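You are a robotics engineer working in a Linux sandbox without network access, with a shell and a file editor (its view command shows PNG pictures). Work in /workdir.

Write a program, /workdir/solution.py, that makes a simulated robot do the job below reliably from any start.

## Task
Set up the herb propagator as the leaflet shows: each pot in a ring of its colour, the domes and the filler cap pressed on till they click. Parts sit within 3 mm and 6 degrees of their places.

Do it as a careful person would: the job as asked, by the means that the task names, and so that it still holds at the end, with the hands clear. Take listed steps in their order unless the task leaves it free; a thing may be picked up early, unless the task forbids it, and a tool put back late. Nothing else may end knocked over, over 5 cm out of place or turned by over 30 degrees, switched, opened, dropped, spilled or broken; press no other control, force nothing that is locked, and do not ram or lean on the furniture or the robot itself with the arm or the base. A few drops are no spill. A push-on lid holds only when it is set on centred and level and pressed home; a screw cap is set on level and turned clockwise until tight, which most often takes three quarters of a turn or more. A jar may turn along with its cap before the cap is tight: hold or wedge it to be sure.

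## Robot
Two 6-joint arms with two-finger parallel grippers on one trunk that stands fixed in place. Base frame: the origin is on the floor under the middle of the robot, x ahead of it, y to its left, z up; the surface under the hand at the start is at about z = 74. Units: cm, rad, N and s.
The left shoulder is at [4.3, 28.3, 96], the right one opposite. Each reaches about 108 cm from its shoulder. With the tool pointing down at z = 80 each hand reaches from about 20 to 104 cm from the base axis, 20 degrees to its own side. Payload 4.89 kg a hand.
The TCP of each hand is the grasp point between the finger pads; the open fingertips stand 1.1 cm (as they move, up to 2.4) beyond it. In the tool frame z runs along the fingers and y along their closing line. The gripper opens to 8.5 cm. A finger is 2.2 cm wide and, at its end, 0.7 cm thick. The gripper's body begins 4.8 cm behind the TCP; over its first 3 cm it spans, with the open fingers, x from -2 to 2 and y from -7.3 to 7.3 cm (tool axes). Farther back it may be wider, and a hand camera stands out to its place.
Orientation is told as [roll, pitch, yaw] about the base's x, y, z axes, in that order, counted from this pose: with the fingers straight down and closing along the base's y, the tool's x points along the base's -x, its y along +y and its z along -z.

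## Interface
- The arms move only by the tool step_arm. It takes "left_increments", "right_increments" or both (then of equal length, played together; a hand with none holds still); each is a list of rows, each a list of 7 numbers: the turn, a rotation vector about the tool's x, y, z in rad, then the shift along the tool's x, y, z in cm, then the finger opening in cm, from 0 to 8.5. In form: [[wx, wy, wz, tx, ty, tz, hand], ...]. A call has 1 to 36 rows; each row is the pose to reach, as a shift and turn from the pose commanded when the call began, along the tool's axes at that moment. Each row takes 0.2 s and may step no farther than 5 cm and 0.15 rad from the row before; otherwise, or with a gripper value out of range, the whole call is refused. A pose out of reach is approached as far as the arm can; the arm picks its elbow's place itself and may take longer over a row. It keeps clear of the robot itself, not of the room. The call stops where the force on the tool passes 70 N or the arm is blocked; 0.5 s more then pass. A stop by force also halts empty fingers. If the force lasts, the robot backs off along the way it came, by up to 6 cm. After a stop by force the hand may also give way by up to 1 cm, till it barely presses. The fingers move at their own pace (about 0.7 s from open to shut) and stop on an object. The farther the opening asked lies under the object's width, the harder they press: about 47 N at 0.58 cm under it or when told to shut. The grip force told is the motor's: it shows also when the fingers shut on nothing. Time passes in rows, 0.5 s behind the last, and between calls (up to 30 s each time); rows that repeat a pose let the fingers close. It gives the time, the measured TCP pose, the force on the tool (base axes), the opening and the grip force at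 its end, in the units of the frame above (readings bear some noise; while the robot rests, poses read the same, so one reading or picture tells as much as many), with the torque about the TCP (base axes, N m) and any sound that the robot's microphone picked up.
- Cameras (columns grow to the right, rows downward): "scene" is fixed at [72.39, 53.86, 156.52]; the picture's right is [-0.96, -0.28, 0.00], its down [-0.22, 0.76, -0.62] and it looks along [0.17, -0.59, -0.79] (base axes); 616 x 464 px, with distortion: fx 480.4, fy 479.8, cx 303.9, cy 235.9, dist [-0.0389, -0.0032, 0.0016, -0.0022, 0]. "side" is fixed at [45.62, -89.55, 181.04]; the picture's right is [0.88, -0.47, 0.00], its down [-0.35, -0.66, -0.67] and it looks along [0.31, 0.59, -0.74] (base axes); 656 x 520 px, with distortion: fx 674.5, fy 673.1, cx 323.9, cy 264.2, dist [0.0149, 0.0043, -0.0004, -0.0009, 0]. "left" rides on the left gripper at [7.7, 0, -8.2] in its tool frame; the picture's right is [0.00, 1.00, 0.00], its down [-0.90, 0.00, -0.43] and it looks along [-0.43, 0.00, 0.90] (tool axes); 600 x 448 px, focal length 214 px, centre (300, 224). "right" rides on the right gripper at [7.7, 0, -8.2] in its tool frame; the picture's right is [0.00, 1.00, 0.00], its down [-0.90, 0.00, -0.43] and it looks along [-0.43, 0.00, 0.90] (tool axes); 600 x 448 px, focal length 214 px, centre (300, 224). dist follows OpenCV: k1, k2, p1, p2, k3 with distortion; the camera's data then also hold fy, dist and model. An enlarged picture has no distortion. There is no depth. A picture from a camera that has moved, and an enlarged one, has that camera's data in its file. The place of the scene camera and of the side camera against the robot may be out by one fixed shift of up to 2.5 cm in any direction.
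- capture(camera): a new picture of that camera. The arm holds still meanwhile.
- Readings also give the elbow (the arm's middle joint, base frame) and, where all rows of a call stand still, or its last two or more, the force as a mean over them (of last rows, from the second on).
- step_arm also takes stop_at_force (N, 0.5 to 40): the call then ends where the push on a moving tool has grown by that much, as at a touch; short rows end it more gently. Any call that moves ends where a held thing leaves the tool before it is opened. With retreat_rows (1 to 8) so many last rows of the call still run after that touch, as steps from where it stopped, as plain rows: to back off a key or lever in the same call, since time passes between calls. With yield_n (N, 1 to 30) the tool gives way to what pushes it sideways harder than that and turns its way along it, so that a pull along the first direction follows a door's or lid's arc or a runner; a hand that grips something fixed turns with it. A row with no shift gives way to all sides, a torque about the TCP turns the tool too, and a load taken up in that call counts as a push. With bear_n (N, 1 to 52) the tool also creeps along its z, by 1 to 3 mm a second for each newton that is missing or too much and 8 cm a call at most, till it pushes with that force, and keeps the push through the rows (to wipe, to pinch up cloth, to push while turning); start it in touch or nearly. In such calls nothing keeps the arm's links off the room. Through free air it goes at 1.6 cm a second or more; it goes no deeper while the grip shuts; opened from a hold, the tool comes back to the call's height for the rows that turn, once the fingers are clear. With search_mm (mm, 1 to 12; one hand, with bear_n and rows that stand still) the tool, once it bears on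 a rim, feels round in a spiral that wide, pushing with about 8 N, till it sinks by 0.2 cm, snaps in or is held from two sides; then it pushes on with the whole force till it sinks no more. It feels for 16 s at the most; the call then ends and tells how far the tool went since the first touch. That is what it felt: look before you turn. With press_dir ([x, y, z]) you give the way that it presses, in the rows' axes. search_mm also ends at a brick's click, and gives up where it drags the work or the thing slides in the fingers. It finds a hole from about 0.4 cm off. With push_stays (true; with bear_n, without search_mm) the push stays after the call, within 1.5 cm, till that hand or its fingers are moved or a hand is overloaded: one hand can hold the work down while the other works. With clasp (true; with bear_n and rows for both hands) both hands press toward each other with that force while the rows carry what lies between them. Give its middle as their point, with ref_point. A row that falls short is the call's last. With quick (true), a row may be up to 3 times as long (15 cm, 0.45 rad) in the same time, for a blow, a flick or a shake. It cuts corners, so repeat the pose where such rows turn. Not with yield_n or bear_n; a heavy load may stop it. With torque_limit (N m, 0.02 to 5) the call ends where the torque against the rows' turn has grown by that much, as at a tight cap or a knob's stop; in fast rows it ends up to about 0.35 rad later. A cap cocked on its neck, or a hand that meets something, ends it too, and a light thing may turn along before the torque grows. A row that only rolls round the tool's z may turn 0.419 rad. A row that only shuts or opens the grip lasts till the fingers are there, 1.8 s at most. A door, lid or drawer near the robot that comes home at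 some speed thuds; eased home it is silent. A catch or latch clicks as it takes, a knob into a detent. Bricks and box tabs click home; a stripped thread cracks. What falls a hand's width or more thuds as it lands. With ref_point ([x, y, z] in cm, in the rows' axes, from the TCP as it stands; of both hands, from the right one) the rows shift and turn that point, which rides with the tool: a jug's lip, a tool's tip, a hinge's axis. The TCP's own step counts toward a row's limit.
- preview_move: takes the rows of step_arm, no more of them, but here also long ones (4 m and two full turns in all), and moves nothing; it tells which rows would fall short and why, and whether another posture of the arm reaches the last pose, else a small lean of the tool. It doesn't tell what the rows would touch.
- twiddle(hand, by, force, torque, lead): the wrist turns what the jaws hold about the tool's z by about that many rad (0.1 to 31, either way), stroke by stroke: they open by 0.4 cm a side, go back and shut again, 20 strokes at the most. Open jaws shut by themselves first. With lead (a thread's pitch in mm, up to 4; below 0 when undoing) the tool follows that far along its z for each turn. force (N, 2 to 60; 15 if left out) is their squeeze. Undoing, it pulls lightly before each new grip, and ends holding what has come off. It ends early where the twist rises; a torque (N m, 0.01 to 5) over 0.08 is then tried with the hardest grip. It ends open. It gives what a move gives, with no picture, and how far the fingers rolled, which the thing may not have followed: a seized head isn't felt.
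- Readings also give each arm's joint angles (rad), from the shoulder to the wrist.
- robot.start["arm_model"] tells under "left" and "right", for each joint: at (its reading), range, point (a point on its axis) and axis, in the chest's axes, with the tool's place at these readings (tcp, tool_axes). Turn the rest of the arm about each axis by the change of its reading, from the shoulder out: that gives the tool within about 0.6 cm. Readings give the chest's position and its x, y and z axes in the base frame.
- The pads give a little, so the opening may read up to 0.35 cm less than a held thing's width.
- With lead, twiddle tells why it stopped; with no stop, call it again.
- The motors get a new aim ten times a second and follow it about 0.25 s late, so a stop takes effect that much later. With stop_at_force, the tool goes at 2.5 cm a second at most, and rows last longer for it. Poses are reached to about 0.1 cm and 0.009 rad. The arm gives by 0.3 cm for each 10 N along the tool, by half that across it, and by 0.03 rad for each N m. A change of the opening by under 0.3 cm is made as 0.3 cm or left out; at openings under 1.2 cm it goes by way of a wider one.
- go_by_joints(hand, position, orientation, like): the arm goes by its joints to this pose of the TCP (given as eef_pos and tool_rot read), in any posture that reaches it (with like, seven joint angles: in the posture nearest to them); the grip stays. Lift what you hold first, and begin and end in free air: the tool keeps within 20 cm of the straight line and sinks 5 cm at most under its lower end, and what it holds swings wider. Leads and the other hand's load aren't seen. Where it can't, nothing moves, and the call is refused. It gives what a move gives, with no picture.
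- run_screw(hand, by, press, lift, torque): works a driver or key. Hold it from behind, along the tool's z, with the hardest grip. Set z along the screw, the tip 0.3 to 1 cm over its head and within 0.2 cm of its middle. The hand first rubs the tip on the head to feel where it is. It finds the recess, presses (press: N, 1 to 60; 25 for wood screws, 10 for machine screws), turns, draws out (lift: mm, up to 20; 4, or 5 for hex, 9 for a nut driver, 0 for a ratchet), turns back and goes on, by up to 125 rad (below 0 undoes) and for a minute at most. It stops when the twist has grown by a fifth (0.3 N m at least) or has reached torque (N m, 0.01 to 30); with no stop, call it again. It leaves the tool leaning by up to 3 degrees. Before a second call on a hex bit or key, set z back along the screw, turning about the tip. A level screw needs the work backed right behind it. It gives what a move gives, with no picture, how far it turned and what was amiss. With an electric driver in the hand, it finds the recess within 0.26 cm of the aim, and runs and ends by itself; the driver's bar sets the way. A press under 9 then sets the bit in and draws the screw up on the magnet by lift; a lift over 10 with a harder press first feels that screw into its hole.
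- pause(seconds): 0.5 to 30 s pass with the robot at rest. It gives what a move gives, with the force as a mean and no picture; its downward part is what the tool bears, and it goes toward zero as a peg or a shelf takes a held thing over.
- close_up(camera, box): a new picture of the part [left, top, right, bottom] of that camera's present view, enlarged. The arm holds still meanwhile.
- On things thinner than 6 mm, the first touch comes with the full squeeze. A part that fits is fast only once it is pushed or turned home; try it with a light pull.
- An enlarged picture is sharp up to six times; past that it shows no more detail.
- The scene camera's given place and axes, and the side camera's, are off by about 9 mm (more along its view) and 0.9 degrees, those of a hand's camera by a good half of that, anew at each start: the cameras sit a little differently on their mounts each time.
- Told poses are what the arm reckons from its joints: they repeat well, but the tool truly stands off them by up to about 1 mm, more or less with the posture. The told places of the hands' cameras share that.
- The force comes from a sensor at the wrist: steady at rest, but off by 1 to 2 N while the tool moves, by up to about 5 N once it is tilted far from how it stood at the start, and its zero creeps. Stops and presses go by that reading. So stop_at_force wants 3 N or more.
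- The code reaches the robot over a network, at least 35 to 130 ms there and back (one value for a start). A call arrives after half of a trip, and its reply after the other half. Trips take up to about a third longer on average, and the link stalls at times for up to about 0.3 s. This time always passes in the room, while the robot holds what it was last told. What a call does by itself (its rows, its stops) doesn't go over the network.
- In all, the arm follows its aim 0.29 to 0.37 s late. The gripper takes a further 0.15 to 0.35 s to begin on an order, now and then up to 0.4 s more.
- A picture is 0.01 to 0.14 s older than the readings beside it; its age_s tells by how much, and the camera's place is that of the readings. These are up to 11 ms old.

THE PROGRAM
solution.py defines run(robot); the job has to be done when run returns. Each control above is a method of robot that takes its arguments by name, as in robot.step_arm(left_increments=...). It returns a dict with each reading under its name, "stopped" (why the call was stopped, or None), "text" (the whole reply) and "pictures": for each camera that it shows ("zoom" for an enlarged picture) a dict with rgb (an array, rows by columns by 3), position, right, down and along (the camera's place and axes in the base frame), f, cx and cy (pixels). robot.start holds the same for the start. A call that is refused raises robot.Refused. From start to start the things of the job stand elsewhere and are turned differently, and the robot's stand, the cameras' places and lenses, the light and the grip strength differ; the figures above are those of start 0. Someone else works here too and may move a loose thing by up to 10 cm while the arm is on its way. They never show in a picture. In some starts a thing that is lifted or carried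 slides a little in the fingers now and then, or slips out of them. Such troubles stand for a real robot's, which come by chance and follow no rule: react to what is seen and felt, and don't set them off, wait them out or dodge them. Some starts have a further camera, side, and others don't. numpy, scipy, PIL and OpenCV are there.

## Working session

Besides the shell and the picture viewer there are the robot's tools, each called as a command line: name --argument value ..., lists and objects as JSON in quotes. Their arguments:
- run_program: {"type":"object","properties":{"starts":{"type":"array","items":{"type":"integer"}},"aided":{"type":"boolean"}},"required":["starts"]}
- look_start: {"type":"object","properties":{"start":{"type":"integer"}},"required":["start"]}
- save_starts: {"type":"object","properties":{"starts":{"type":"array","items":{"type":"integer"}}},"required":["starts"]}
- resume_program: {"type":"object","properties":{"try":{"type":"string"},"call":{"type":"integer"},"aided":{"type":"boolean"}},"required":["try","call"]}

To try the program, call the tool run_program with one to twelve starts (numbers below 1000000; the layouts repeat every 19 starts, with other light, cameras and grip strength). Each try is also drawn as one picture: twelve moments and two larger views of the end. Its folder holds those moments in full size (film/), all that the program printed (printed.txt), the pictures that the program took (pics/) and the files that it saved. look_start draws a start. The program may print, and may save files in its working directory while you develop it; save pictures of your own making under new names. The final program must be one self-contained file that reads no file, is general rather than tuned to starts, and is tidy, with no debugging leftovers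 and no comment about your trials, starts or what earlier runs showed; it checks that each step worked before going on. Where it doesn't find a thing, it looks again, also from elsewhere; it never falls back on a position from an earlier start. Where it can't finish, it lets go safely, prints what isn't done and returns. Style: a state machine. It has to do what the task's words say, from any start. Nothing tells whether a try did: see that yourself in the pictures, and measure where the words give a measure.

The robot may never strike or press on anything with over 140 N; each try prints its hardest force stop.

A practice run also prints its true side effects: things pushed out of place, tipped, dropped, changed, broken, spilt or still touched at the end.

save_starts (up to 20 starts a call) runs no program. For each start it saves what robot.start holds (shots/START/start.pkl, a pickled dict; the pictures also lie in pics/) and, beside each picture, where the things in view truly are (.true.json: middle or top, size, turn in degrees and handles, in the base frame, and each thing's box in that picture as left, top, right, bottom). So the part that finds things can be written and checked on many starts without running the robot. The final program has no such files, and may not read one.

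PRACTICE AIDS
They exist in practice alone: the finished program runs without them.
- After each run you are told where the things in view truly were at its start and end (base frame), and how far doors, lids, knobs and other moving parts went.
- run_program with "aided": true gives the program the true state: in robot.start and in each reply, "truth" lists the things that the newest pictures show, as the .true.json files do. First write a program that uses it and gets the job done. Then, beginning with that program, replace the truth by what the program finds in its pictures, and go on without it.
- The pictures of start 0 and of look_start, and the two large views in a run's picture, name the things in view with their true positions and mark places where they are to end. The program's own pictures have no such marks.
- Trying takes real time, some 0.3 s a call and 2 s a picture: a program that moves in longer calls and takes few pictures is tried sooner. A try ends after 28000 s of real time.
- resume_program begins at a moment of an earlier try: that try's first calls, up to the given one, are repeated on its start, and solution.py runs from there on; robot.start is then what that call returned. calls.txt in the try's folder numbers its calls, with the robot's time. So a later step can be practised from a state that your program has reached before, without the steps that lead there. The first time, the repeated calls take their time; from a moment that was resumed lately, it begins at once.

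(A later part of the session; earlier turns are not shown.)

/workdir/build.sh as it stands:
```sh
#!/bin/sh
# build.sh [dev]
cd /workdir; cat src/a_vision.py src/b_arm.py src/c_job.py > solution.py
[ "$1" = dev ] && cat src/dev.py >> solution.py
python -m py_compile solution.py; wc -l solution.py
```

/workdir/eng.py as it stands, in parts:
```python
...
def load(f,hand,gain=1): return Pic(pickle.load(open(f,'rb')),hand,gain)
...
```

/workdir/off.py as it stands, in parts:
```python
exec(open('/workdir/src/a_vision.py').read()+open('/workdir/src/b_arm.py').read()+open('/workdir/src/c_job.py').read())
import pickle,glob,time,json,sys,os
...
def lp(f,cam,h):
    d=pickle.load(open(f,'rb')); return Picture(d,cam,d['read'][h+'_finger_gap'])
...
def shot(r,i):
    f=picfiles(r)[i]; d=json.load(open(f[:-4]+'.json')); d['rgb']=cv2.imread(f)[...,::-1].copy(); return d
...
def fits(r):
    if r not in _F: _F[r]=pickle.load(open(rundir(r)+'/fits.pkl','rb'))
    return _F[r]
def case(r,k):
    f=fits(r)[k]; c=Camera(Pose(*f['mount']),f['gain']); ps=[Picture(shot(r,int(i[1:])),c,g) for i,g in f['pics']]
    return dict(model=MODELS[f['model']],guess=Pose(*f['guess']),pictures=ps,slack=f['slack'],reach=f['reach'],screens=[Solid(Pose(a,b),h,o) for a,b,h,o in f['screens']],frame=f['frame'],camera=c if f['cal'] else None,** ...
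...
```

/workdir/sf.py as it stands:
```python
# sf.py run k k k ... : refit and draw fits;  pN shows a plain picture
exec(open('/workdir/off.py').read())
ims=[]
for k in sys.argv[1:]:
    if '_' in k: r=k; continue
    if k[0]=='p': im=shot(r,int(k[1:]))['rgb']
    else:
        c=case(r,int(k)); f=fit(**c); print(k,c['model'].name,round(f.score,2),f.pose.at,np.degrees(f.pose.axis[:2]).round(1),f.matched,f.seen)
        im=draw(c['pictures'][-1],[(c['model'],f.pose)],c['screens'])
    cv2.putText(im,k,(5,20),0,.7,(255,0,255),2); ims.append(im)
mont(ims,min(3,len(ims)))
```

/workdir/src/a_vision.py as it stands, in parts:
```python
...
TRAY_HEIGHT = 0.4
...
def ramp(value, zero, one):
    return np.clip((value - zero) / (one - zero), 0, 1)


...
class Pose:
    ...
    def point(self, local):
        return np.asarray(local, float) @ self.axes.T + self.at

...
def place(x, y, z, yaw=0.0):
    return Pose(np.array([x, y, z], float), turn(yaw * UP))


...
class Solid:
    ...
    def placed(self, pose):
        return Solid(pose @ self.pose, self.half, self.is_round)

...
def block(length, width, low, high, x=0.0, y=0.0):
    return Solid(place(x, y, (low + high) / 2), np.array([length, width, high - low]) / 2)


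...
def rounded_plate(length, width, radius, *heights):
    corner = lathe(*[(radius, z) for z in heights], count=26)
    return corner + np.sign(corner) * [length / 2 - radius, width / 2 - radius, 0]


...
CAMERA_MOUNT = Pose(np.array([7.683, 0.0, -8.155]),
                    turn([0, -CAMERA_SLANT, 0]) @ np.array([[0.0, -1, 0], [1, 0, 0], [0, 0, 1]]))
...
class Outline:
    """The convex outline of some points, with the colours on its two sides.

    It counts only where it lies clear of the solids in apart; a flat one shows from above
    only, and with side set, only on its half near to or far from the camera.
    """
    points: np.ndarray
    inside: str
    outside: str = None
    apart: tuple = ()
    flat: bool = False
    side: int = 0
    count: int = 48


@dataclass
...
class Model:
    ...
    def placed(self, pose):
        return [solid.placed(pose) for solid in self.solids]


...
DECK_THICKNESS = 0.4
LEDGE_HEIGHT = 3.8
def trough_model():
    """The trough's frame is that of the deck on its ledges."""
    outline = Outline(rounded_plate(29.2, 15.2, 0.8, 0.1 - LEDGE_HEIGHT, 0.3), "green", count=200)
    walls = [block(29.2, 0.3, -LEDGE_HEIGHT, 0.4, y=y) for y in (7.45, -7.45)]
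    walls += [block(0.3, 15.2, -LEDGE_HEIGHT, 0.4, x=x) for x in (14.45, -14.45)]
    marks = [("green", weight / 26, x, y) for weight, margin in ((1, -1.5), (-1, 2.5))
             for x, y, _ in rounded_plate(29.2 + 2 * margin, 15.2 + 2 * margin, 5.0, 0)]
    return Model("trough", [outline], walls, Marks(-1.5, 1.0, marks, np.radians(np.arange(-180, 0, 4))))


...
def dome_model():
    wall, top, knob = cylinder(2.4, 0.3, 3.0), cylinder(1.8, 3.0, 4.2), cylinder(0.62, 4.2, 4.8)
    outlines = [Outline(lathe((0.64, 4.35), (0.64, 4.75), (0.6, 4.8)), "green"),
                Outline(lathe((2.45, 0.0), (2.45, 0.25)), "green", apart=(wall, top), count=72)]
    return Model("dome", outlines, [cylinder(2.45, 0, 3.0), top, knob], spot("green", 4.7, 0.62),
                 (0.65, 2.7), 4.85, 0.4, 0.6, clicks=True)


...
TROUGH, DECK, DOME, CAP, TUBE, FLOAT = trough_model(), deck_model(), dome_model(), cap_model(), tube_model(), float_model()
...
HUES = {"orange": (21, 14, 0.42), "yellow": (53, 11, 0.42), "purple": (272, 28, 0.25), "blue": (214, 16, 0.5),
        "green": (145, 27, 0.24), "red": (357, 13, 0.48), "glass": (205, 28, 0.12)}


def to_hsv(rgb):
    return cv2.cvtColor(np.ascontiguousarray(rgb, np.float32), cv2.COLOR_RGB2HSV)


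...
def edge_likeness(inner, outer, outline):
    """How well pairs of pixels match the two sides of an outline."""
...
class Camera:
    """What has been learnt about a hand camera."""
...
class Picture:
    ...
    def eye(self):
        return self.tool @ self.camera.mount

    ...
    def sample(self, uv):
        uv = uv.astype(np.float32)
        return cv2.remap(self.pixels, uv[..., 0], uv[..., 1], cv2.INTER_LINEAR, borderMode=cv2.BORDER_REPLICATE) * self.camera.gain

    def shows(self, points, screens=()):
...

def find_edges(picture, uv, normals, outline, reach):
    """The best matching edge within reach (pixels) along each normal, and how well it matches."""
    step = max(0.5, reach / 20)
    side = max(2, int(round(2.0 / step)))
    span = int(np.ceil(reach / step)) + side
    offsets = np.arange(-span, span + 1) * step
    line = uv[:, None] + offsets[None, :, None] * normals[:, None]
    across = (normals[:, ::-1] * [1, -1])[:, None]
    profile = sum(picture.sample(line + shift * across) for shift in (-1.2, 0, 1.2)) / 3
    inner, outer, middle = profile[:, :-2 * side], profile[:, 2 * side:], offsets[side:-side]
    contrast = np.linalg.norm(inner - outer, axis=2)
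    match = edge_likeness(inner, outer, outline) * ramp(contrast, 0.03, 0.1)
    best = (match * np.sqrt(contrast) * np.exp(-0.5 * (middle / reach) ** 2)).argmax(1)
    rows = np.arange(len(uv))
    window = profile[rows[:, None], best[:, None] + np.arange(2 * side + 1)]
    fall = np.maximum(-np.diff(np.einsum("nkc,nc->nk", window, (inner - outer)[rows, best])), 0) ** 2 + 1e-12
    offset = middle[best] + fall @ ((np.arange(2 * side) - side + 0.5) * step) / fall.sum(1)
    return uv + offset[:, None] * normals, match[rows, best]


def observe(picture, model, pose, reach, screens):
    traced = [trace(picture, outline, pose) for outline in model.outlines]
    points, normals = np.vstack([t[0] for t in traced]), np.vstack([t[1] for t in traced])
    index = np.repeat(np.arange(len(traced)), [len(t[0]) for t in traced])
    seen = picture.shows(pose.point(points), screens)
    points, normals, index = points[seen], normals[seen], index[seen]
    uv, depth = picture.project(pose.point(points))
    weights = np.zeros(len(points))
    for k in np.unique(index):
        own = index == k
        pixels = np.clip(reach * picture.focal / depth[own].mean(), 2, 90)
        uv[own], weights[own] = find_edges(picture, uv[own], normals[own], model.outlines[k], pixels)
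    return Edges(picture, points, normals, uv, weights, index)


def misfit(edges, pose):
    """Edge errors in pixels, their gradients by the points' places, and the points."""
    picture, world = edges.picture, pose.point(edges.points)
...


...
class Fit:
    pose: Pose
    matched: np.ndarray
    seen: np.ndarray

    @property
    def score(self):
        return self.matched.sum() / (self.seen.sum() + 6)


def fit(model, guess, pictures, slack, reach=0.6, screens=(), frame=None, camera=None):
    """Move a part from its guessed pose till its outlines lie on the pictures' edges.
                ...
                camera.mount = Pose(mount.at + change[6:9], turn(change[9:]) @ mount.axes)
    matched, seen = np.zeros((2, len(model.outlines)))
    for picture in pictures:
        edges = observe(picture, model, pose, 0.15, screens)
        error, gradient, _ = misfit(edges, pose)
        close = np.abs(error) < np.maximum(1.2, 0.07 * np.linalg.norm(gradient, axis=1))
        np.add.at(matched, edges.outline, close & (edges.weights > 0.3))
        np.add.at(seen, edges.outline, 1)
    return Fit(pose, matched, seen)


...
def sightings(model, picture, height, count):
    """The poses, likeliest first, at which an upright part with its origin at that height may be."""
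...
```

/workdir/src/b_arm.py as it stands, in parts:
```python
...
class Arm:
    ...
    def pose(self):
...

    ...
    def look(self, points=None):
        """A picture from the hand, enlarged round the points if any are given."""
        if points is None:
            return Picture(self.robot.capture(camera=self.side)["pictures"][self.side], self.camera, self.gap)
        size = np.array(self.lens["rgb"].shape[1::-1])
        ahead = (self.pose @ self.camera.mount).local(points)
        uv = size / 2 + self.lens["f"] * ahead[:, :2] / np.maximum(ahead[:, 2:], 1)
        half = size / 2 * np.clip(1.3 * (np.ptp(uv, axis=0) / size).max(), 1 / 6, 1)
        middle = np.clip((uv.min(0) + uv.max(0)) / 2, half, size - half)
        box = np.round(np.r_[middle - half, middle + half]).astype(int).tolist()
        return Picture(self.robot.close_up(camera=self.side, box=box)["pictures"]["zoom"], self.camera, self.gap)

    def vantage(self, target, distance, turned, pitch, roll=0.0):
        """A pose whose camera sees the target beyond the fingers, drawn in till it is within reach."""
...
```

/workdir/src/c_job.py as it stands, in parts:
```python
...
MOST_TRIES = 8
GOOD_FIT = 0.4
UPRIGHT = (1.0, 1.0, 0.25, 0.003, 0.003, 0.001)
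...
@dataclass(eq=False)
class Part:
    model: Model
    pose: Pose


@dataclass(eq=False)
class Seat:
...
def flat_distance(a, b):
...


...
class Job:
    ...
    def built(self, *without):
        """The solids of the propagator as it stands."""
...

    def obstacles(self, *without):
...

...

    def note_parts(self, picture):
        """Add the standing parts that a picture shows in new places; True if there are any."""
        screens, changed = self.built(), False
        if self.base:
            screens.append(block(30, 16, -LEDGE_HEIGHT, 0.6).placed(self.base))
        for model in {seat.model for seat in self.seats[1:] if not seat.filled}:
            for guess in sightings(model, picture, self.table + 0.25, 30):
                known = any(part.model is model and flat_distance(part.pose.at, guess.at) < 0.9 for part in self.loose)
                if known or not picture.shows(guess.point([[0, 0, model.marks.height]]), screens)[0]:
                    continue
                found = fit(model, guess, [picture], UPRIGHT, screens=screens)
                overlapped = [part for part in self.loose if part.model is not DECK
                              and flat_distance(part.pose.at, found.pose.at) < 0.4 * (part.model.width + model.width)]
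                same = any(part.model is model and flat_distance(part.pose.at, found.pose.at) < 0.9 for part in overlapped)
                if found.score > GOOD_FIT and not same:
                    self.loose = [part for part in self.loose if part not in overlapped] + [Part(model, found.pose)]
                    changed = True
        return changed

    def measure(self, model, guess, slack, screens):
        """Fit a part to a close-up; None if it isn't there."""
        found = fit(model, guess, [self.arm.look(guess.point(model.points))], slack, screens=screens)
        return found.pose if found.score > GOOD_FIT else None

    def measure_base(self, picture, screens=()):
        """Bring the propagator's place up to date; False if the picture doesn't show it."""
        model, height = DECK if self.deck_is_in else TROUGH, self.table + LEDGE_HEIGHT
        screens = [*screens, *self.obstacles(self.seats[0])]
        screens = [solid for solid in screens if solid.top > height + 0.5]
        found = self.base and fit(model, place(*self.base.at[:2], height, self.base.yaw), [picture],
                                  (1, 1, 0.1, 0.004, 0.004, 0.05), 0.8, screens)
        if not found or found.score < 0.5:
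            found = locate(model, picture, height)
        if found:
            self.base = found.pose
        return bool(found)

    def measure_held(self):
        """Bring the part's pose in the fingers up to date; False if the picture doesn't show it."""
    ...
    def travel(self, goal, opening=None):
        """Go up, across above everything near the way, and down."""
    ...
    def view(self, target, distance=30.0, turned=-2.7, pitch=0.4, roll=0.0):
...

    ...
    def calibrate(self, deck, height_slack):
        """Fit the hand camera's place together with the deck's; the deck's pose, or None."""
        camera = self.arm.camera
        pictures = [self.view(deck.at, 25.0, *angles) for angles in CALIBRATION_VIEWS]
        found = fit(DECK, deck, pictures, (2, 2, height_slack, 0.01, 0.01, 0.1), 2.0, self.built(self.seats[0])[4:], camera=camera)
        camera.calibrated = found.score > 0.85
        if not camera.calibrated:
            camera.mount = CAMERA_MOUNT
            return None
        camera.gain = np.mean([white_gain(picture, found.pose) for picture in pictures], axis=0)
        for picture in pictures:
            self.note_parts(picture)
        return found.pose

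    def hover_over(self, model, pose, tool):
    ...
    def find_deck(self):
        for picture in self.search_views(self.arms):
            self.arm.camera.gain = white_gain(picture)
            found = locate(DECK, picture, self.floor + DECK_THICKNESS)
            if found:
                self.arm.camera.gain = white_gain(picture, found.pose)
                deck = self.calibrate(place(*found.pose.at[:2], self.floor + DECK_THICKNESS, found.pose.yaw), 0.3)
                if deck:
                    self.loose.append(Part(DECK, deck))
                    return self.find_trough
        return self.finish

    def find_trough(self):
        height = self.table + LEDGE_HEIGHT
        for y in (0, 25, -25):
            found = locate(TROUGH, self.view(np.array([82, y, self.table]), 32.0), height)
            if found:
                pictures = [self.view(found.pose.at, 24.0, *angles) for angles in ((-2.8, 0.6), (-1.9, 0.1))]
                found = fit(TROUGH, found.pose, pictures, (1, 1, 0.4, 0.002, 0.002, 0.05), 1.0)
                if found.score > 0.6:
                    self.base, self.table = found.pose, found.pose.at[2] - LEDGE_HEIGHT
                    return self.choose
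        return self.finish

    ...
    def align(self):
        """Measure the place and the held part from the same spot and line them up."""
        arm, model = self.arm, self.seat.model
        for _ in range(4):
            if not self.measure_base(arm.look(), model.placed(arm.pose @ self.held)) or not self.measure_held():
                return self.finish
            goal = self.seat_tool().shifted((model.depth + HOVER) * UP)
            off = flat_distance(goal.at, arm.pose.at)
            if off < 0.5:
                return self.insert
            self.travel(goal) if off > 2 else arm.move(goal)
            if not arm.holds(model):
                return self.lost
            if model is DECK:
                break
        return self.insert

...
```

View /workdir/v/a.png

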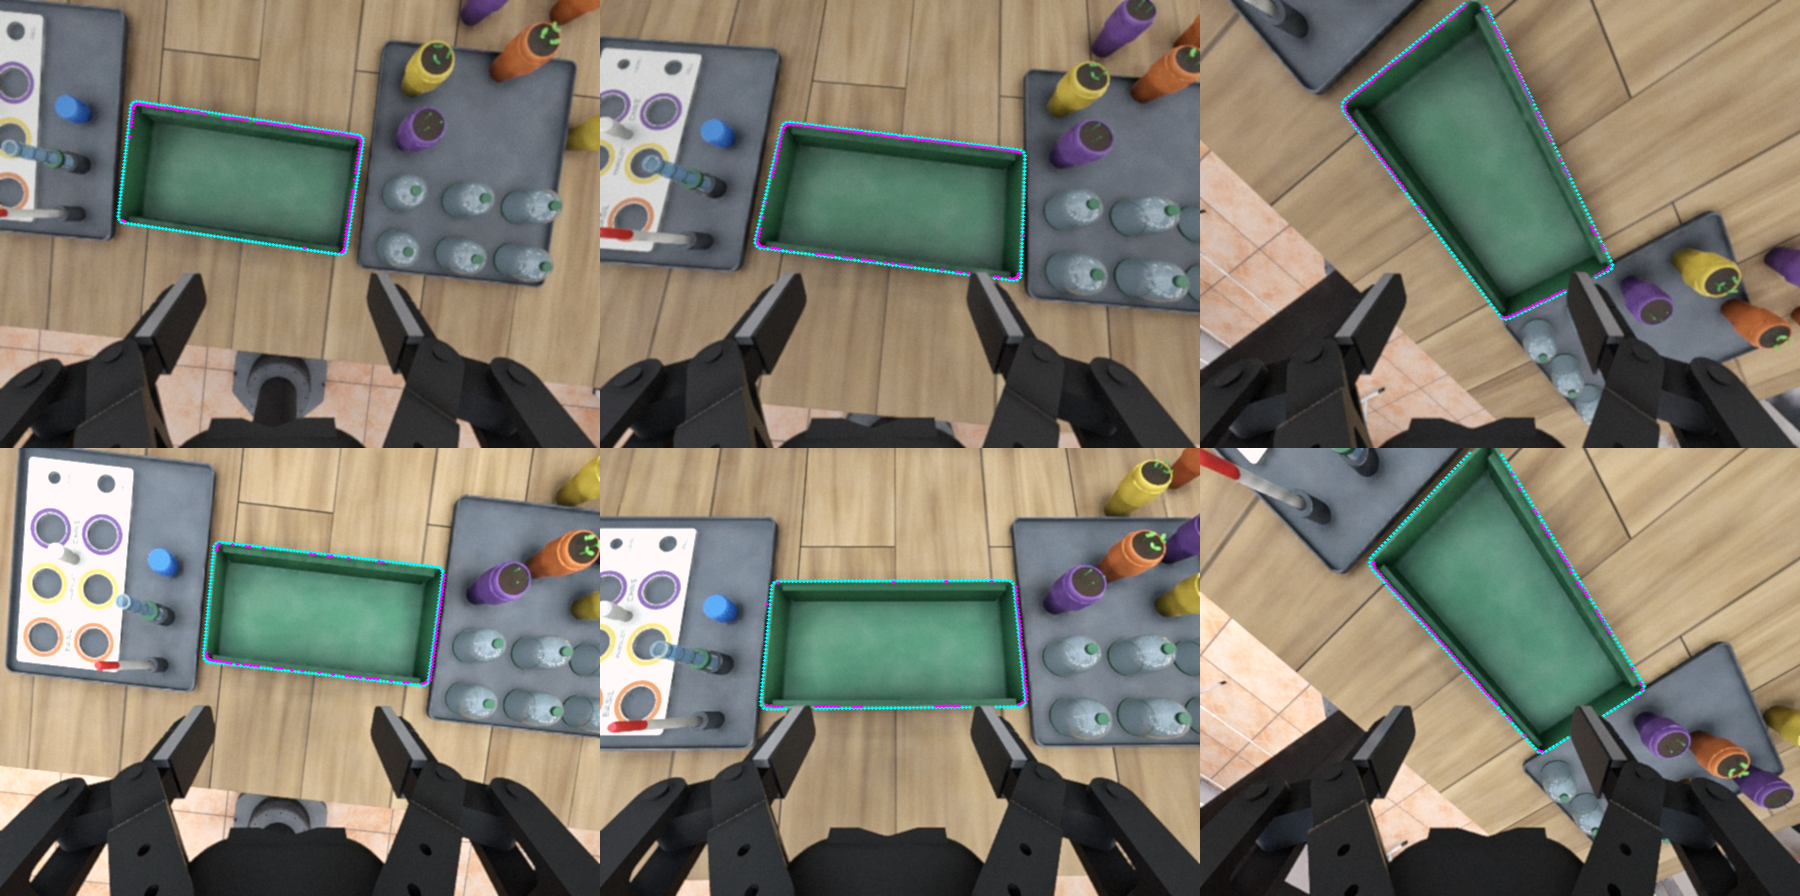

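```bash
cd /workdir; python - <<'EOF'
s=open('src/a_vision.py').read()
a=s.index('def find_edges'); b=s.index('def observe')
new='''def find_edges(picture, uv, normals, outline, reach):
    """The best matching edge within reach (pixels) along each normal, and how well it matches."""
    step = max(0.5, reach / 20)
    side = max(2, int(round(2.0 / step)))
    span = int(np.ceil(reach / step)) + side
    offsets = np.arange(-span, span + 1) * step
    line = uv[:, None] + offsets[None, :, None] * normals[:, None]
    across = (normals[:, ::-1] * [1, -1])[:, None]
    profile = sum(picture.sample(line + shift * across) for shift in (-1.2, 0, 1.2)) / 3
    inner, outer, middle = profile[:, :-2 * side], profile[:, 2 * side:], offsets[side:-side]
    contrast = np.linalg.norm(inner - outer, axis=2)
    match = edge_likeness(inner, outer, outline) * ramp(contrast, 0.03, 0.1)
    best = (match * np.sqrt(contrast) * np.exp(-0.5 * (middle / reach) ** 2)).argmax(1)
    rows, between, offset = np.arange(len(uv)), offsets[1:] - step / 2, middle[best]
    fall = np.maximum(-np.diff(np.einsum("nkc,nc->nk", profile ** GAMMA, (inner - outer)[rows, best])), 0) ** 2
    for _ in range(3):
        near = (fall + 1e-12) * np.exp(-0.5 * ((between - offset[:, None]) / (0.8 * side * step)) ** 2)
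        offset = near @ between / near.sum(1)
    return uv + offset[:, None] * normals, match[rows, best]


'''
s=s[:a]+new+s[b:]
s=s.replace("def to_hsv(rgb):","GAMMA = 1.0\n\n\ndef to_hsv(rgb):")
open('src/a_vision.py','w').write(s)
EOF
cat > g9.py <<'EOF'
exec(open('off.py').read())
for GAMMA in (1,1.5,2.2):
  print('gamma',GAMMA)
  for r,T in (('6_2',place(82.8,6.9,77.8,np.radians(-92))),('6_5',place(85,-3,77.8,np.radians(-90)))):
    f=[f for f in fits(r) if f['model']=='trough'][-1]; c=Camera(Pose(*f['mount']),f['gain']); ps=[Picture(shot(r,i),c,8.5) for i in (5,6,7)]
    for p in ps[1:]:
        e=observe(p,TROUGH,T,.5,()); er,g,w=misfit(e,T); d=-er/np.linalg.norm(g,axis=1); P=e.points; ok=e.weights>.3
        print(r,[ (n,z,round(float(np.median(d[m&ok&((P[:,2]>0)==z)])),2)) for n,m in (('+y',P[:,1]>7.5),('-y',P[:,1]<-7.5),('+x',P[:,0]>14.5),('-x',P[:,0]<-14.5)) for z in (True,False) if (m&ok&((P[:,2]>0)==z)).sum()>3])
    f=[f for f in fits(r) if f['cal']][0]; D=Pose(*f['pose'])
    for i in (1,3):
        p=Picture(shot(r,i),c,8.5); e=observe(p,DECK,D,.3,()); er=misfit(e,D)[0]; print('   rings px',[round(float(-np.median(er[(e.outline==k)&(e.weights>.3)])),2) if ((e.outline==k)&(e.weights>.3)).any() else None for k in range(9)])
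  m=pickle.load(open('cal8.pkl','rb'))
  for h,c,n in (('left',Camera(Pose(m[0],m[1])),'c4'),('left',Camera(Pose(m[0],m[1])),'c4z0'),('right',Camera(Pose(m[2],m[3])),'r4'),('right',Camera(Pose(m[2],m[3])),'r4z0')):
    p=lp(f'runs/004_start8/{n}.pkl',c,h); D=fit(DECK,place(88.5,32.5,74.8) if h=='left' else place(85.1,-2,78.2,-1.57),[p],[1,1,1,.05,.05,.05]).pose
    e=observe(p,DECK,D,.3,()); er=misfit(e,D)[0]; print('   8',n,D.at,[round(float(-np.median(er[(e.outline==k)&(e.weights>.3)])),2) if ((e.outline==k)&(e.weights>.3)).any() else None for k in range(9)])
EOF
python g9.py
```

```text
gamma 1
6_2 [('+y', True, -0.25), ('-y', True, -0.14), ('+x', True, 0.09), ('-x', True, -0.22)]
6_2 [('+y', True, -0.1), ('-y', True, -0.12), ('+x', True, -0.22), ('-x', True, -0.19)]
   rings px [-0.48, -0.47, -0.41, -0.41, -0.57, -0.52, -0.34, -0.27, 0.33]
   rings px [-0.51, -0.45, -0.51, -0.38, -0.54, -0.48, -0.29, -0.21, 0.4]
6_5 [('+y', True, -0.08), ('-y', True, -0.07), ('+x', True, 0.2), ('-x', True, -0.01)]
6_5 [('+y', True, -0.12), ('-y', True, -0.22), ('+x', True, -0.09), ('-x', True, -0.05)]
   rings px [-0.47, -0.42, -0.61, -0.56, -0.66, -0.62, -0.29, -0.27, 0.39]
   rings px [-0.43, -0.38, -0.46, -0.41, -0.48, -0.44, -0.3, -0.29, 0.3]
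   8 c4 [88.479 32.443 74.788] [-0.16, -0.18, -0.18, -0.2, -0.24, -0.26, -0.11, -0.07, 0.15]
   8 c4z0 [88.478 32.447 74.79 ] [-0.21, -0.22, -0.21, -0.22, -0.28, -0.23, -0.18, 0.1, 0.24]
   8 r4 [85.193 -2.037 78.305] [-0.58, -0.71, -0.64, -0.62, -0.62, -0.56, -0.41, -0.46, 0.19]
   8 r4z0 [85.196 -2.035 78.23 ] [-0.35, -0.35, -0.44, -0.53, -0.45, -0.46, -0.32, -0.42, 0.29]
gamma 1.5
6_2 [('+y', True, -0.21), ('-y', True, -0.13), ('+x', True, 0.07), ('-x', True, -0.21)]
6_2 [('+y', True, -0.11), ('-y', True, -0.1), ('+x', True, -0.21), ('-x', True, -0.18)]
   rings px [-0.37, -0.35, -0.3, -0.3, -0.47, -0.43, -0.19, -0.11, 0.16]
   rings px [-0.37, -0.32, -0.37, -0.26, -0.44, -0.38, -0.15, -0.06, 0.23]
6_5 [('+y', True, -0.05), ('-y', True, -0.05), ('+x', True, 0.18), ('-x', True, -0.03)]
6_5 [('+y', True, -0.06), ('-y', True, -0.19), ('+x', True, -0.08), ('-x', True, -0.06)]
   rings px [-0.38, -0.31, -0.52, -0.47, -0.59, -0.55, -0.19, -0.15, 0.29]
   rings px [-0.31, -0.27, -0.33, -0.29, -0.39, -0.35, -0.18, -0.15, 0.18]
   8 c4 [88.481 32.441 74.78 ] [-0.1, -0.13, -0.11, -0.12, -0.18, -0.18, -0.09, -0.03, 0.08]
   8 c4z0 [88.48  32.446 74.788] [-0.16, -0.18, -0.13, -0.13, -0.23, -0.19, -0.16, 0.15, 0.19]
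   8 r4 [85.194 -2.043 78.257] [-0.45, -0.59, -0.48, -0.48, -0.46, -0.43, -0.34, -0.36, 0.19]
   8 r4z0 [85.197 -2.039 78.21 ] [-0.24, -0.28, -0.29, -0.35, -0.32, -0.37, -0.28, -0.28, 0.21]
gamma 2.2
6_2 [('+y', True, -0.18), ('-y', True, -0.11), ('+x', True, 0.04), ('-x', True, -0.19)]
6_2 [('+y', True, -0.11), ('-y', True, -0.07), ('+x', True, -0.19), ('-x', True, -0.17)]
   rings px [-0.22, -0.21, -0.16, -0.16, -0.34, -0.3, -0.01, 0.09, -0.04]
   rings px [-0.21, -0.16, -0.19, -0.09, -0.31, -0.26, 0.03, 0.14, 0.03]
6_5 [('+y', True, -0.0), ('-y', True, -0.04), ('+x', True, 0.16), ('-x', True, -0.05)]
6_5 [('+y', True, -0.0), ('-y', True, -0.16), ('+x', True, -0.07), ('-x', True, -0.07)]
   rings px [-0.26, -0.18, -0.4, -0.34, -0.5, -0.45, -0.06, -0.01, 0.15]
   rings px [-0.16, -0.12, -0.18, -0.12, -0.27, -0.24, -0.03, 0.03, 0.01]
   8 c4 [88.482 32.439 74.771] [-0.04, -0.07, -0.01, -0.02, -0.11, -0.1, -0.05, 0.03, -0.02]
   8 c4z0 [88.481 32.446 74.786] [-0.1, -0.11, -0.03, -0.01, -0.16, -0.12, -0.12, 0.19, 0.16]
   8 r4 [85.195 -2.048 78.216] [-0.35, -0.44, -0.28, -0.29, -0.31, -0.31, -0.29, -0.27, 0.15]
   8 r4z0 [85.198 -2.041 78.197] [-0.14, -0.19, -0.11, -0.15, -0.19, -0.19, -0.2, -0.11, 0.08]
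```

```bash
cd /workdir; python - <<'EOF'
s=open('src/a_vision.py').read()
s=s.replace("GAMMA = 1.0\n\n\n","")
s=s.replace('''"green": (145, 27, 0.24), "red": (357, 13, 0.48), "glass": (205, 28, 0.12)}
''','''"green": (145, 27, 0.24), "red": (357, 13, 0.48), "glass": (205, 28, 0.12)}
GAMMA = 2.2
''')
s=s.replace("rounded_plate(29.2, 15.2, 0.8, 0.1 - LEDGE_HEIGHT, 0.3)","rounded_plate(29.1, 15.1, 0.8, 0.1 - LEDGE_HEIGHT, 0.3)")
s=s.replace('''    only, and with side set, only on its half near to or far from the camera.
''','''    only, and with side set, only on its half near to or far from the camera. worth is how
    much it speaks against the part when it doesn't show.
''').replace('''    count: int = 48
''','''    count: int = 48
    worth: float = 1.0
''')
s=s.replace('"green", apart=(wall, top), count=72)]','"green", apart=(wall, top), count=72, worth=0.15)]')
s=s.replace('''    matched: np.ndarray
    seen: np.ndarray

    @property
    def score(self):
        return self.matched.sum() / (self.seen.sum() + 6)
''','''    matched: np.ndarray
    seen: np.ndarray
    score: float
''')
s=s.replace("    return Fit(pose, matched, seen)","    worth = np.array([outline.worth for outline in model.outlines])\n    return Fit(pose, matched, seen, matched @ worth / (seen @ worth + 6))")
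open('src/a_vision.py','w').write(s)

s=open('src/c_job.py').read()
a=s.index('    def note_parts'); b=s.index('    def measure(self')
s=s[:a]+'''    def note_parts(self, picture):
        """Bring the standing parts up to date with a picture; True if any stands in a new place."""
        screens = self.built() + [block(30, 16, -1, 0.5).placed(part.pose) for part in self.loose if part.model is DECK]
        if self.base:
            screens.append(block(30, 16, -LEDGE_HEIGHT, 0.6).placed(self.base))
        changed = False
        for model in dict.fromkeys(seat.model for seat in self.seats[1:] if not seat.filled):
            for guess in sightings(model, picture, self.table + 0.25, 30):
                distance = np.linalg.norm(guess.at - picture.eye.at)
                known = self.known(model, guess, 0.9)
                if known and known.seen_from < 1.3 * distance or distance > 55:
                    continue
                if not picture.shows(guess.point([[0, 0, model.marks.height]]), screens)[0]:
                    continue
                found = fit(model, guess, [picture], UPRIGHT, screens=screens)
                known = self.known(model, found.pose, 2.0)
                if found.score < GOOD_FIT or known and known.seen_from < 1.3 * distance and self.known(model, found.pose, 0.9):
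                    continue
                changed |= not self.known(model, found.pose, 0.6)
                if known:
                    known.pose, known.seen_from = found.pose, distance
                else:
                    self.add_part(Part(model, found.pose, distance))
        return changed

    def known(self, model, pose, within):
        return next((part for part in self.loose if part.model is model and flat_distance(part.pose.at, pose.at) < within), None)

    def add_part(self, new):
        """A part that is seen takes the place of whatever was thought to stand there."""
        self.loose = [part for part in self.loose if part.model is DECK or
                      flat_distance(part.pose.at, new.pose.at) > 0.4 * (part.model.width + new.model.width)] + [new]

'''+s[b:]
s=s.replace('''class Part:
    model: Model
    pose: Pose
''','''class Part:
    """A part that is not in its place yet, and from how far it was last measured."""
    model: Model
    pose: Pose
    seen_from: float = 0.0
''')
s=s.replace("GOOD_FIT = 0.4","GOOD_FIT = 0.5")
s=s.replace('''        for picture in pictures:
            self.note_parts(picture)
        return found.pose
''','''        if self.deck_is_in:
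            self.base = found.pose
        else:
            self.loose, self.table = [Part(DECK, found.pose)], found.pose.at[2] - DECK_THICKNESS - TRAY_HEIGHT
        for picture in pictures:
            self.note_parts(picture)
        return True
''').replace("the deck's; the deck's pose, or None.","the deck's; False if the pictures disagree.").replace('''            camera.mount = CAMERA_MOUNT
            return None''','''            camera.mount = CAMERA_MOUNT
            return False''')
s=s.replace('''                deck = self.calibrate(place(*found.pose.at[:2], self.floor + DECK_THICKNESS, found.pose.yaw), 0.3)
                if deck:
                    self.loose.append(Part(DECK, deck))
                    return self.find_trough''','''                if self.calibrate(place(*found.pose.at[:2], self.floor + DECK_THICKNESS, found.pose.yaw), 0.1):
                    return self.find_trough''')
s=s.replace('''                pictures = [self.view(found.pose.at, 24.0, *angles) for angles in ((-2.8, 0.6), (-1.9, 0.1))]
                found = fit(TROUGH, found.pose, pictures, (1, 1, 0.4, 0.002, 0.002, 0.05), 1.0)
                if found.score > 0.6:
                    self.base, self.table = found.pose, found.pose.at[2] - LEDGE_HEIGHT
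                    return self.choose''','''                guess, pictures = place(*found.pose.at[:2], height, found.pose.yaw), []
                for turned, pitch in ((-2.8, 0.25), (-2.3, 0.3)):
                    self.travel(self.arm.vantage(guess.at, 22.0, turned, pitch))
                    pictures.append(self.arm.look(guess.point(TROUGH.points)))
                found = fit(TROUGH, guess, pictures, (1, 1, 0.01, 0.0003, 0.0003, 0.05), 1.0)
                if found.score > 0.6:
                    self.base = found.pose
                    return self.choose''')
s=s.replace('''            if not self.measure_base(arm.look(), model.placed(arm.pose @ self.held)) or not self.measure_held():
                return self.finish''','''            before = self.base
            if not self.measure_base(arm.look(), model.placed(arm.pose @ self.held)) or not self.measure_held():
                return self.finish
            if model is DECK and flat_distance(before.point(TROUGH.points), self.base.point(TROUGH.points)).max() < 0.6:
                self.base = before''')
s=s.replace('''        screens = [*screens, *self.obstacles(self.seats[0])]
        screens = [solid for solid in screens if solid.top > height + 0.5]''','''        screens = [solid for solid in (*screens, *self.obstacles(self.seats[0])) if solid.top > height + 0.7]''')
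open('src/c_job.py','w').write(s)
s=open('src/b_arm.py').read()
s=s.replace("np.clip(1.3 * (np.ptp(uv, axis=0) / size).max(), 1 / 6, 1)","np.clip(((np.ptp(uv, axis=0) + 24) / size).max(), 1 / 6, 1)")
open('src/b_arm.py','w').write(s)
EOF
./build.sh dev
```

```text
1361 solution.py
```

run_program --starts '[2,5,0]' --aided true

```text
start 2: the program ran to its end; ended at 55 s after 31 calls; force stops 0; side effects: pp deck is still touched; picture: runs/007_start2/film.png
truly, at the start (base frame, cm): propagator trough middle [82.8, 6.9, 76.1], turned -92.0 degrees; gauge tube middle [83.0, 30.6, 78.2], turned -89.0 degrees; red-tipped float middle [76.0, 30.5, 79.3], turned -89.0 degrees; pot deck middle [88.3, 43.9, 75.8], turned 1.0 degrees; orange basil pot middle [102.3, -26.9, 77.1], turned 92.0 degrees; orange basil pot middle [111.3, -34.6, 76.7], turned -55.0 degrees; yellow parsley pot middle [94.1, -38.9, 76.7], turned 44.0 degrees; yellow parsley pot middle [98.9, -14.9, 77.1], turned -90.0 degrees; purple chive pot middle [109.8, -22.1, 76.7], turned -7.0 degrees; purple chive pot middle [91.3, -14.9, 77.1], turned -90.0 degrees; clear dome middle [83.7, -14.9, 76.8], turned -90.0 degrees; clear dome middle [83.7, -23.5, 76.8], turned -90.0 degrees; blue filler cap middle [90.0, 30.7, 75.6], turned -89.0 degrees; clear dome middle [83.7, -32.1, 76.8], turned -90.0 degrees; clear dome middle [76.1, -14.9, 76.8], turned -90.0 degrees; clear dome middle [76.1, -23.5, 76.8], turned -90.0 degrees
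truly, at the end (base frame, cm): propagator trough middle [82.8, 6.9, 76.1], turned -92.0 degrees; gauge tube middle [83.0, 30.6, 78.2], turned -89.0 degrees; red-tipped float middle [76.0, 30.5, 79.3], turned -89.0 degrees; pot deck middle [53.4, 48.8, 102.8], turned -39.0 degrees; orange basil pot middle [102.3, -26.9, 77.1], turned 92.0 degrees; orange basil pot middle [111.3, -34.6, 76.7], turned -55.0 degrees; yellow parsley pot middle [94.1, -38.9, 76.7], turned 44.0 degrees; yellow parsley pot middle [98.9, -14.9, 77.1], turned -90.0 degrees; purple chive pot middle [109.8, -22.1, 76.7], turned -7.0 degrees; purple chive pot middle [91.3, -14.9, 77.1], turned -90.0 degrees; clear dome middle [83.7, -14.9, 76.8], turned -90.0 degrees; clear dome middle [83.7, -23.5, 76.8], turned -90.0 degrees; blue filler cap middle [90.0, 30.7, 75.6], turned -89.0 degrees; clear dome middle [83.7, -32.1, 76.8], turned -90.0 degrees; clear dome middle [76.1, -14.9, 76.8], turned -90.0 degrees; clear dome middle [76.1, -23.5, 76.8], turned -90.0 degrees
Not done: deck in the trough; filler cap in FILL; orange pot in the back orange ring; orange pot in the front orange ring; yellow pot in the back yellow ring; yellow pot in the front yellow ring; purple pot in the back purple ring; purple pot in the front purple ring; dome on the pot in the back orange ring; dome on the pot in the front orange ring; dome on the pot in the back yellow ring; dome on the pot in the front yellow ring; dome on the pot in the back purple ring; dome on the pot in the front purple ring; gauge tube in LEVEL; float in the gauge tube
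states {'find_deck': 1, 'find_trough': 1, 'choose': 2, 'approach': 2, 'grasp': 1, 'carry': 1, 'align': 1, 'finish': 1} sim 55 real 65 calls 31

start 5: the program ran to its end; ended at 42 s after 25 calls; force stops 0; side effects: none; picture: runs/007_start5/film.png
truly, at the start (base frame, cm): propagator trough middle [85.0, -3.0, 76.1], turned -90.0 degrees; gauge tube middle [83.0, 19.3, 78.2], turned -90.0 degrees; red-tipped float middle [76.0, 19.3, 79.3], turned -90.0 degrees; pot deck middle [88.5, 32.5, 75.8], turned 0.0 degrees; orange basil pot middle [111.9, -46.1, 76.7], turned 177.0 degrees; orange basil pot middle [95.9, -32.6, 77.1], turned -80.0 degrees; yellow parsley pot middle [90.9, -40.3, 77.1], turned 5.0 degrees; yellow parsley pot middle [106.5, -36.1, 76.7], turned 80.0 degrees; purple chive pot middle [98.9, -42.1, 77.1], turned -90.0 degrees; purple chive pot middle [91.3, -24.9, 77.1], turned -90.0 degrees; clear dome middle [83.7, -24.9, 76.8], turned -90.0 degrees; clear dome middle [83.7, -33.5, 76.8], turned -90.0 degrees; blue filler cap middle [90.0, 19.3, 75.6], turned -90.0 degrees; clear dome middle [83.7, -42.1, 76.8], turned -90.0 degrees; clear dome middle [76.1, -24.9, 76.8], turned -90.0 degrees; clear dome middle [76.1, -33.5, 76.8], turned -90.0 degrees
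truly, at the end (base frame, cm): propagator trough middle [85.0, -3.0, 76.1], turned -90.0 degrees; gauge tube middle [83.0, 19.3, 78.2], turned -90.0 degrees; red-tipped float middle [76.0, 19.3, 79.3], turned -90.0 degrees; pot deck middle [88.5, 32.5, 75.8], turned 0.0 degrees; orange basil pot middle [111.9, -46.1, 76.7], turned 177.0 degrees; orange basil pot middle [95.9, -32.6, 77.1], turned -80.0 degrees; yellow parsley pot middle [90.9, -40.3, 77.1], turned 5.0 degrees; yellow parsley pot middle [106.5, -36.1, 76.7], turned 80.0 degrees; purple chive pot middle [98.9, -42.1, 77.1], turned -90.0 degrees; purple chive pot middle [91.3, -24.9, 77.1], turned -90.0 degrees; clear dome middle [83.7, -24.9, 76.8], turned -90.0 degrees; clear dome middle [83.7, -33.5, 76.8], turned -90.0 degrees; blue filler cap middle [90.0, 19.3, 75.6], turned -90.0 degrees; clear dome middle [83.7, -42.1, 76.8], turned -90.0 degrees; clear dome middle [76.1, -24.9, 76.8], turned -90.0 degrees; clear dome middle [76.1, -33.5, 76.8], turned -90.0 degrees
Not done: deck in the trough; filler cap in FILL; orange pot in the back orange ring; orange pot in the front orange ring; yellow pot in the back yellow ring; yellow pot in the front yellow ring; purple pot in the back purple ring; purple pot in the front purple ring; dome on the pot in the back orange ring; dome on the pot in the front orange ring; dome on the pot in the back yellow ring; dome on the pot in the front yellow ring; dome on the pot in the back purple ring; dome on the pot in the front purple ring; gauge tube in LEVEL; float in the gauge tube
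states {'find_deck': 1, 'find_trough': 1, 'choose': 4, 'search': 4, 'finish': 1} sim 42 real 49 calls 25

start 0: the program ran to its end; ended at 43 s after 25 calls; force stops 0; side effects: none; picture: runs/007_start0/film.png
truly, at the start (base frame, cm): propagator trough middle [85.0, -8.0, 76.1], turned -90.0 degrees; gauge tube middle [83.0, 15.9, 78.2], turned -89.0 degrees; red-tipped float middle [76.0, 15.8, 79.3], turned -89.0 degrees; pot deck middle [88.3, 29.1, 75.8], turned 1.0 degrees; orange basil pot middle [110.2, -34.0, 76.7], turned -14.0 degrees; orange basil pot middle [85.2, -54.0, 76.7], turned -3.0 degrees; yellow parsley pot middle [106.3, -43.3, 76.7], turned -160.0 degrees; yellow parsley pot middle [99.2, -34.1, 77.1], turned -7.0 degrees; purple chive pot middle [95.5, -48.4, 77.1], turned 31.0 degrees; purple chive pot middle [91.3, -29.9, 77.1], turned -90.0 degrees; clear dome middle [83.7, -29.9, 76.8], turned -90.0 degrees; clear dome middle [83.7, -38.5, 76.8], turned -90.0 degrees; blue filler cap middle [90.0, 16.0, 75.6], turned -89.0 degrees; clear dome middle [83.7, -47.1, 76.8], turned -90.0 degrees; clear dome middle [76.1, -29.9, 76.8], turned -90.0 degrees; clear dome middle [76.1, -38.5, 76.8], turned -90.0 degrees
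truly, at the end (base frame, cm): propagator trough middle [85.0, -8.0, 76.1], turned -90.0 degrees; gauge tube middle [83.0, 15.9, 78.2], turned -89.0 degrees; red-tipped float middle [76.0, 15.8, 79.3], turned -89.0 degrees; pot deck middle [88.3, 29.1, 75.8], turned 1.0 degrees; orange basil pot middle [110.2, -34.0, 76.7], turned -14.0 degrees; orange basil pot middle [85.2, -54.0, 76.7], turned -3.0 degrees; yellow parsley pot middle [106.3, -43.3, 76.7], turned -160.0 degrees; yellow parsley pot middle [99.2, -34.1, 77.1], turned -7.0 degrees; purple chive pot middle [95.5, -48.4, 77.1], turned 31.0 degrees; purple chive pot middle [91.3, -29.9, 77.1], turned -90.0 degrees; clear dome middle [83.7, -29.9, 76.8], turned -90.0 degrees; clear dome middle [83.7, -38.5, 76.8], turned -90.0 degrees; blue filler cap middle [90.0, 16.0, 75.6], turned -89.0 degrees; clear dome middle [83.7, -47.1, 76.8], turned -90.0 degrees; clear dome middle [76.1, -29.9, 76.8], turned -90.0 degrees; clear dome middle [76.1, -38.5, 76.8], turned -90.0 degrees
Not done: deck in the trough; filler cap in FILL; orange pot in the back orange ring; orange pot in the front orange ring; yellow pot in the back yellow ring; yellow pot in the front yellow ring; purple pot in the back purple ring; purple pot in the front purple ring; dome on the pot in the back orange ring; dome on the pot in the front orange ring; dome on the pot in the back yellow ring; dome on the pot in the front yellow ring; dome on the pot in the back purple ring; dome on the pot in the front purple ring; gauge tube in LEVEL; float in the gauge tube
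states {'find_deck': 1, 'find_trough': 1, 'choose': 4, 'search': 4, 'finish': 1} sim 43 real 49 calls 25
```

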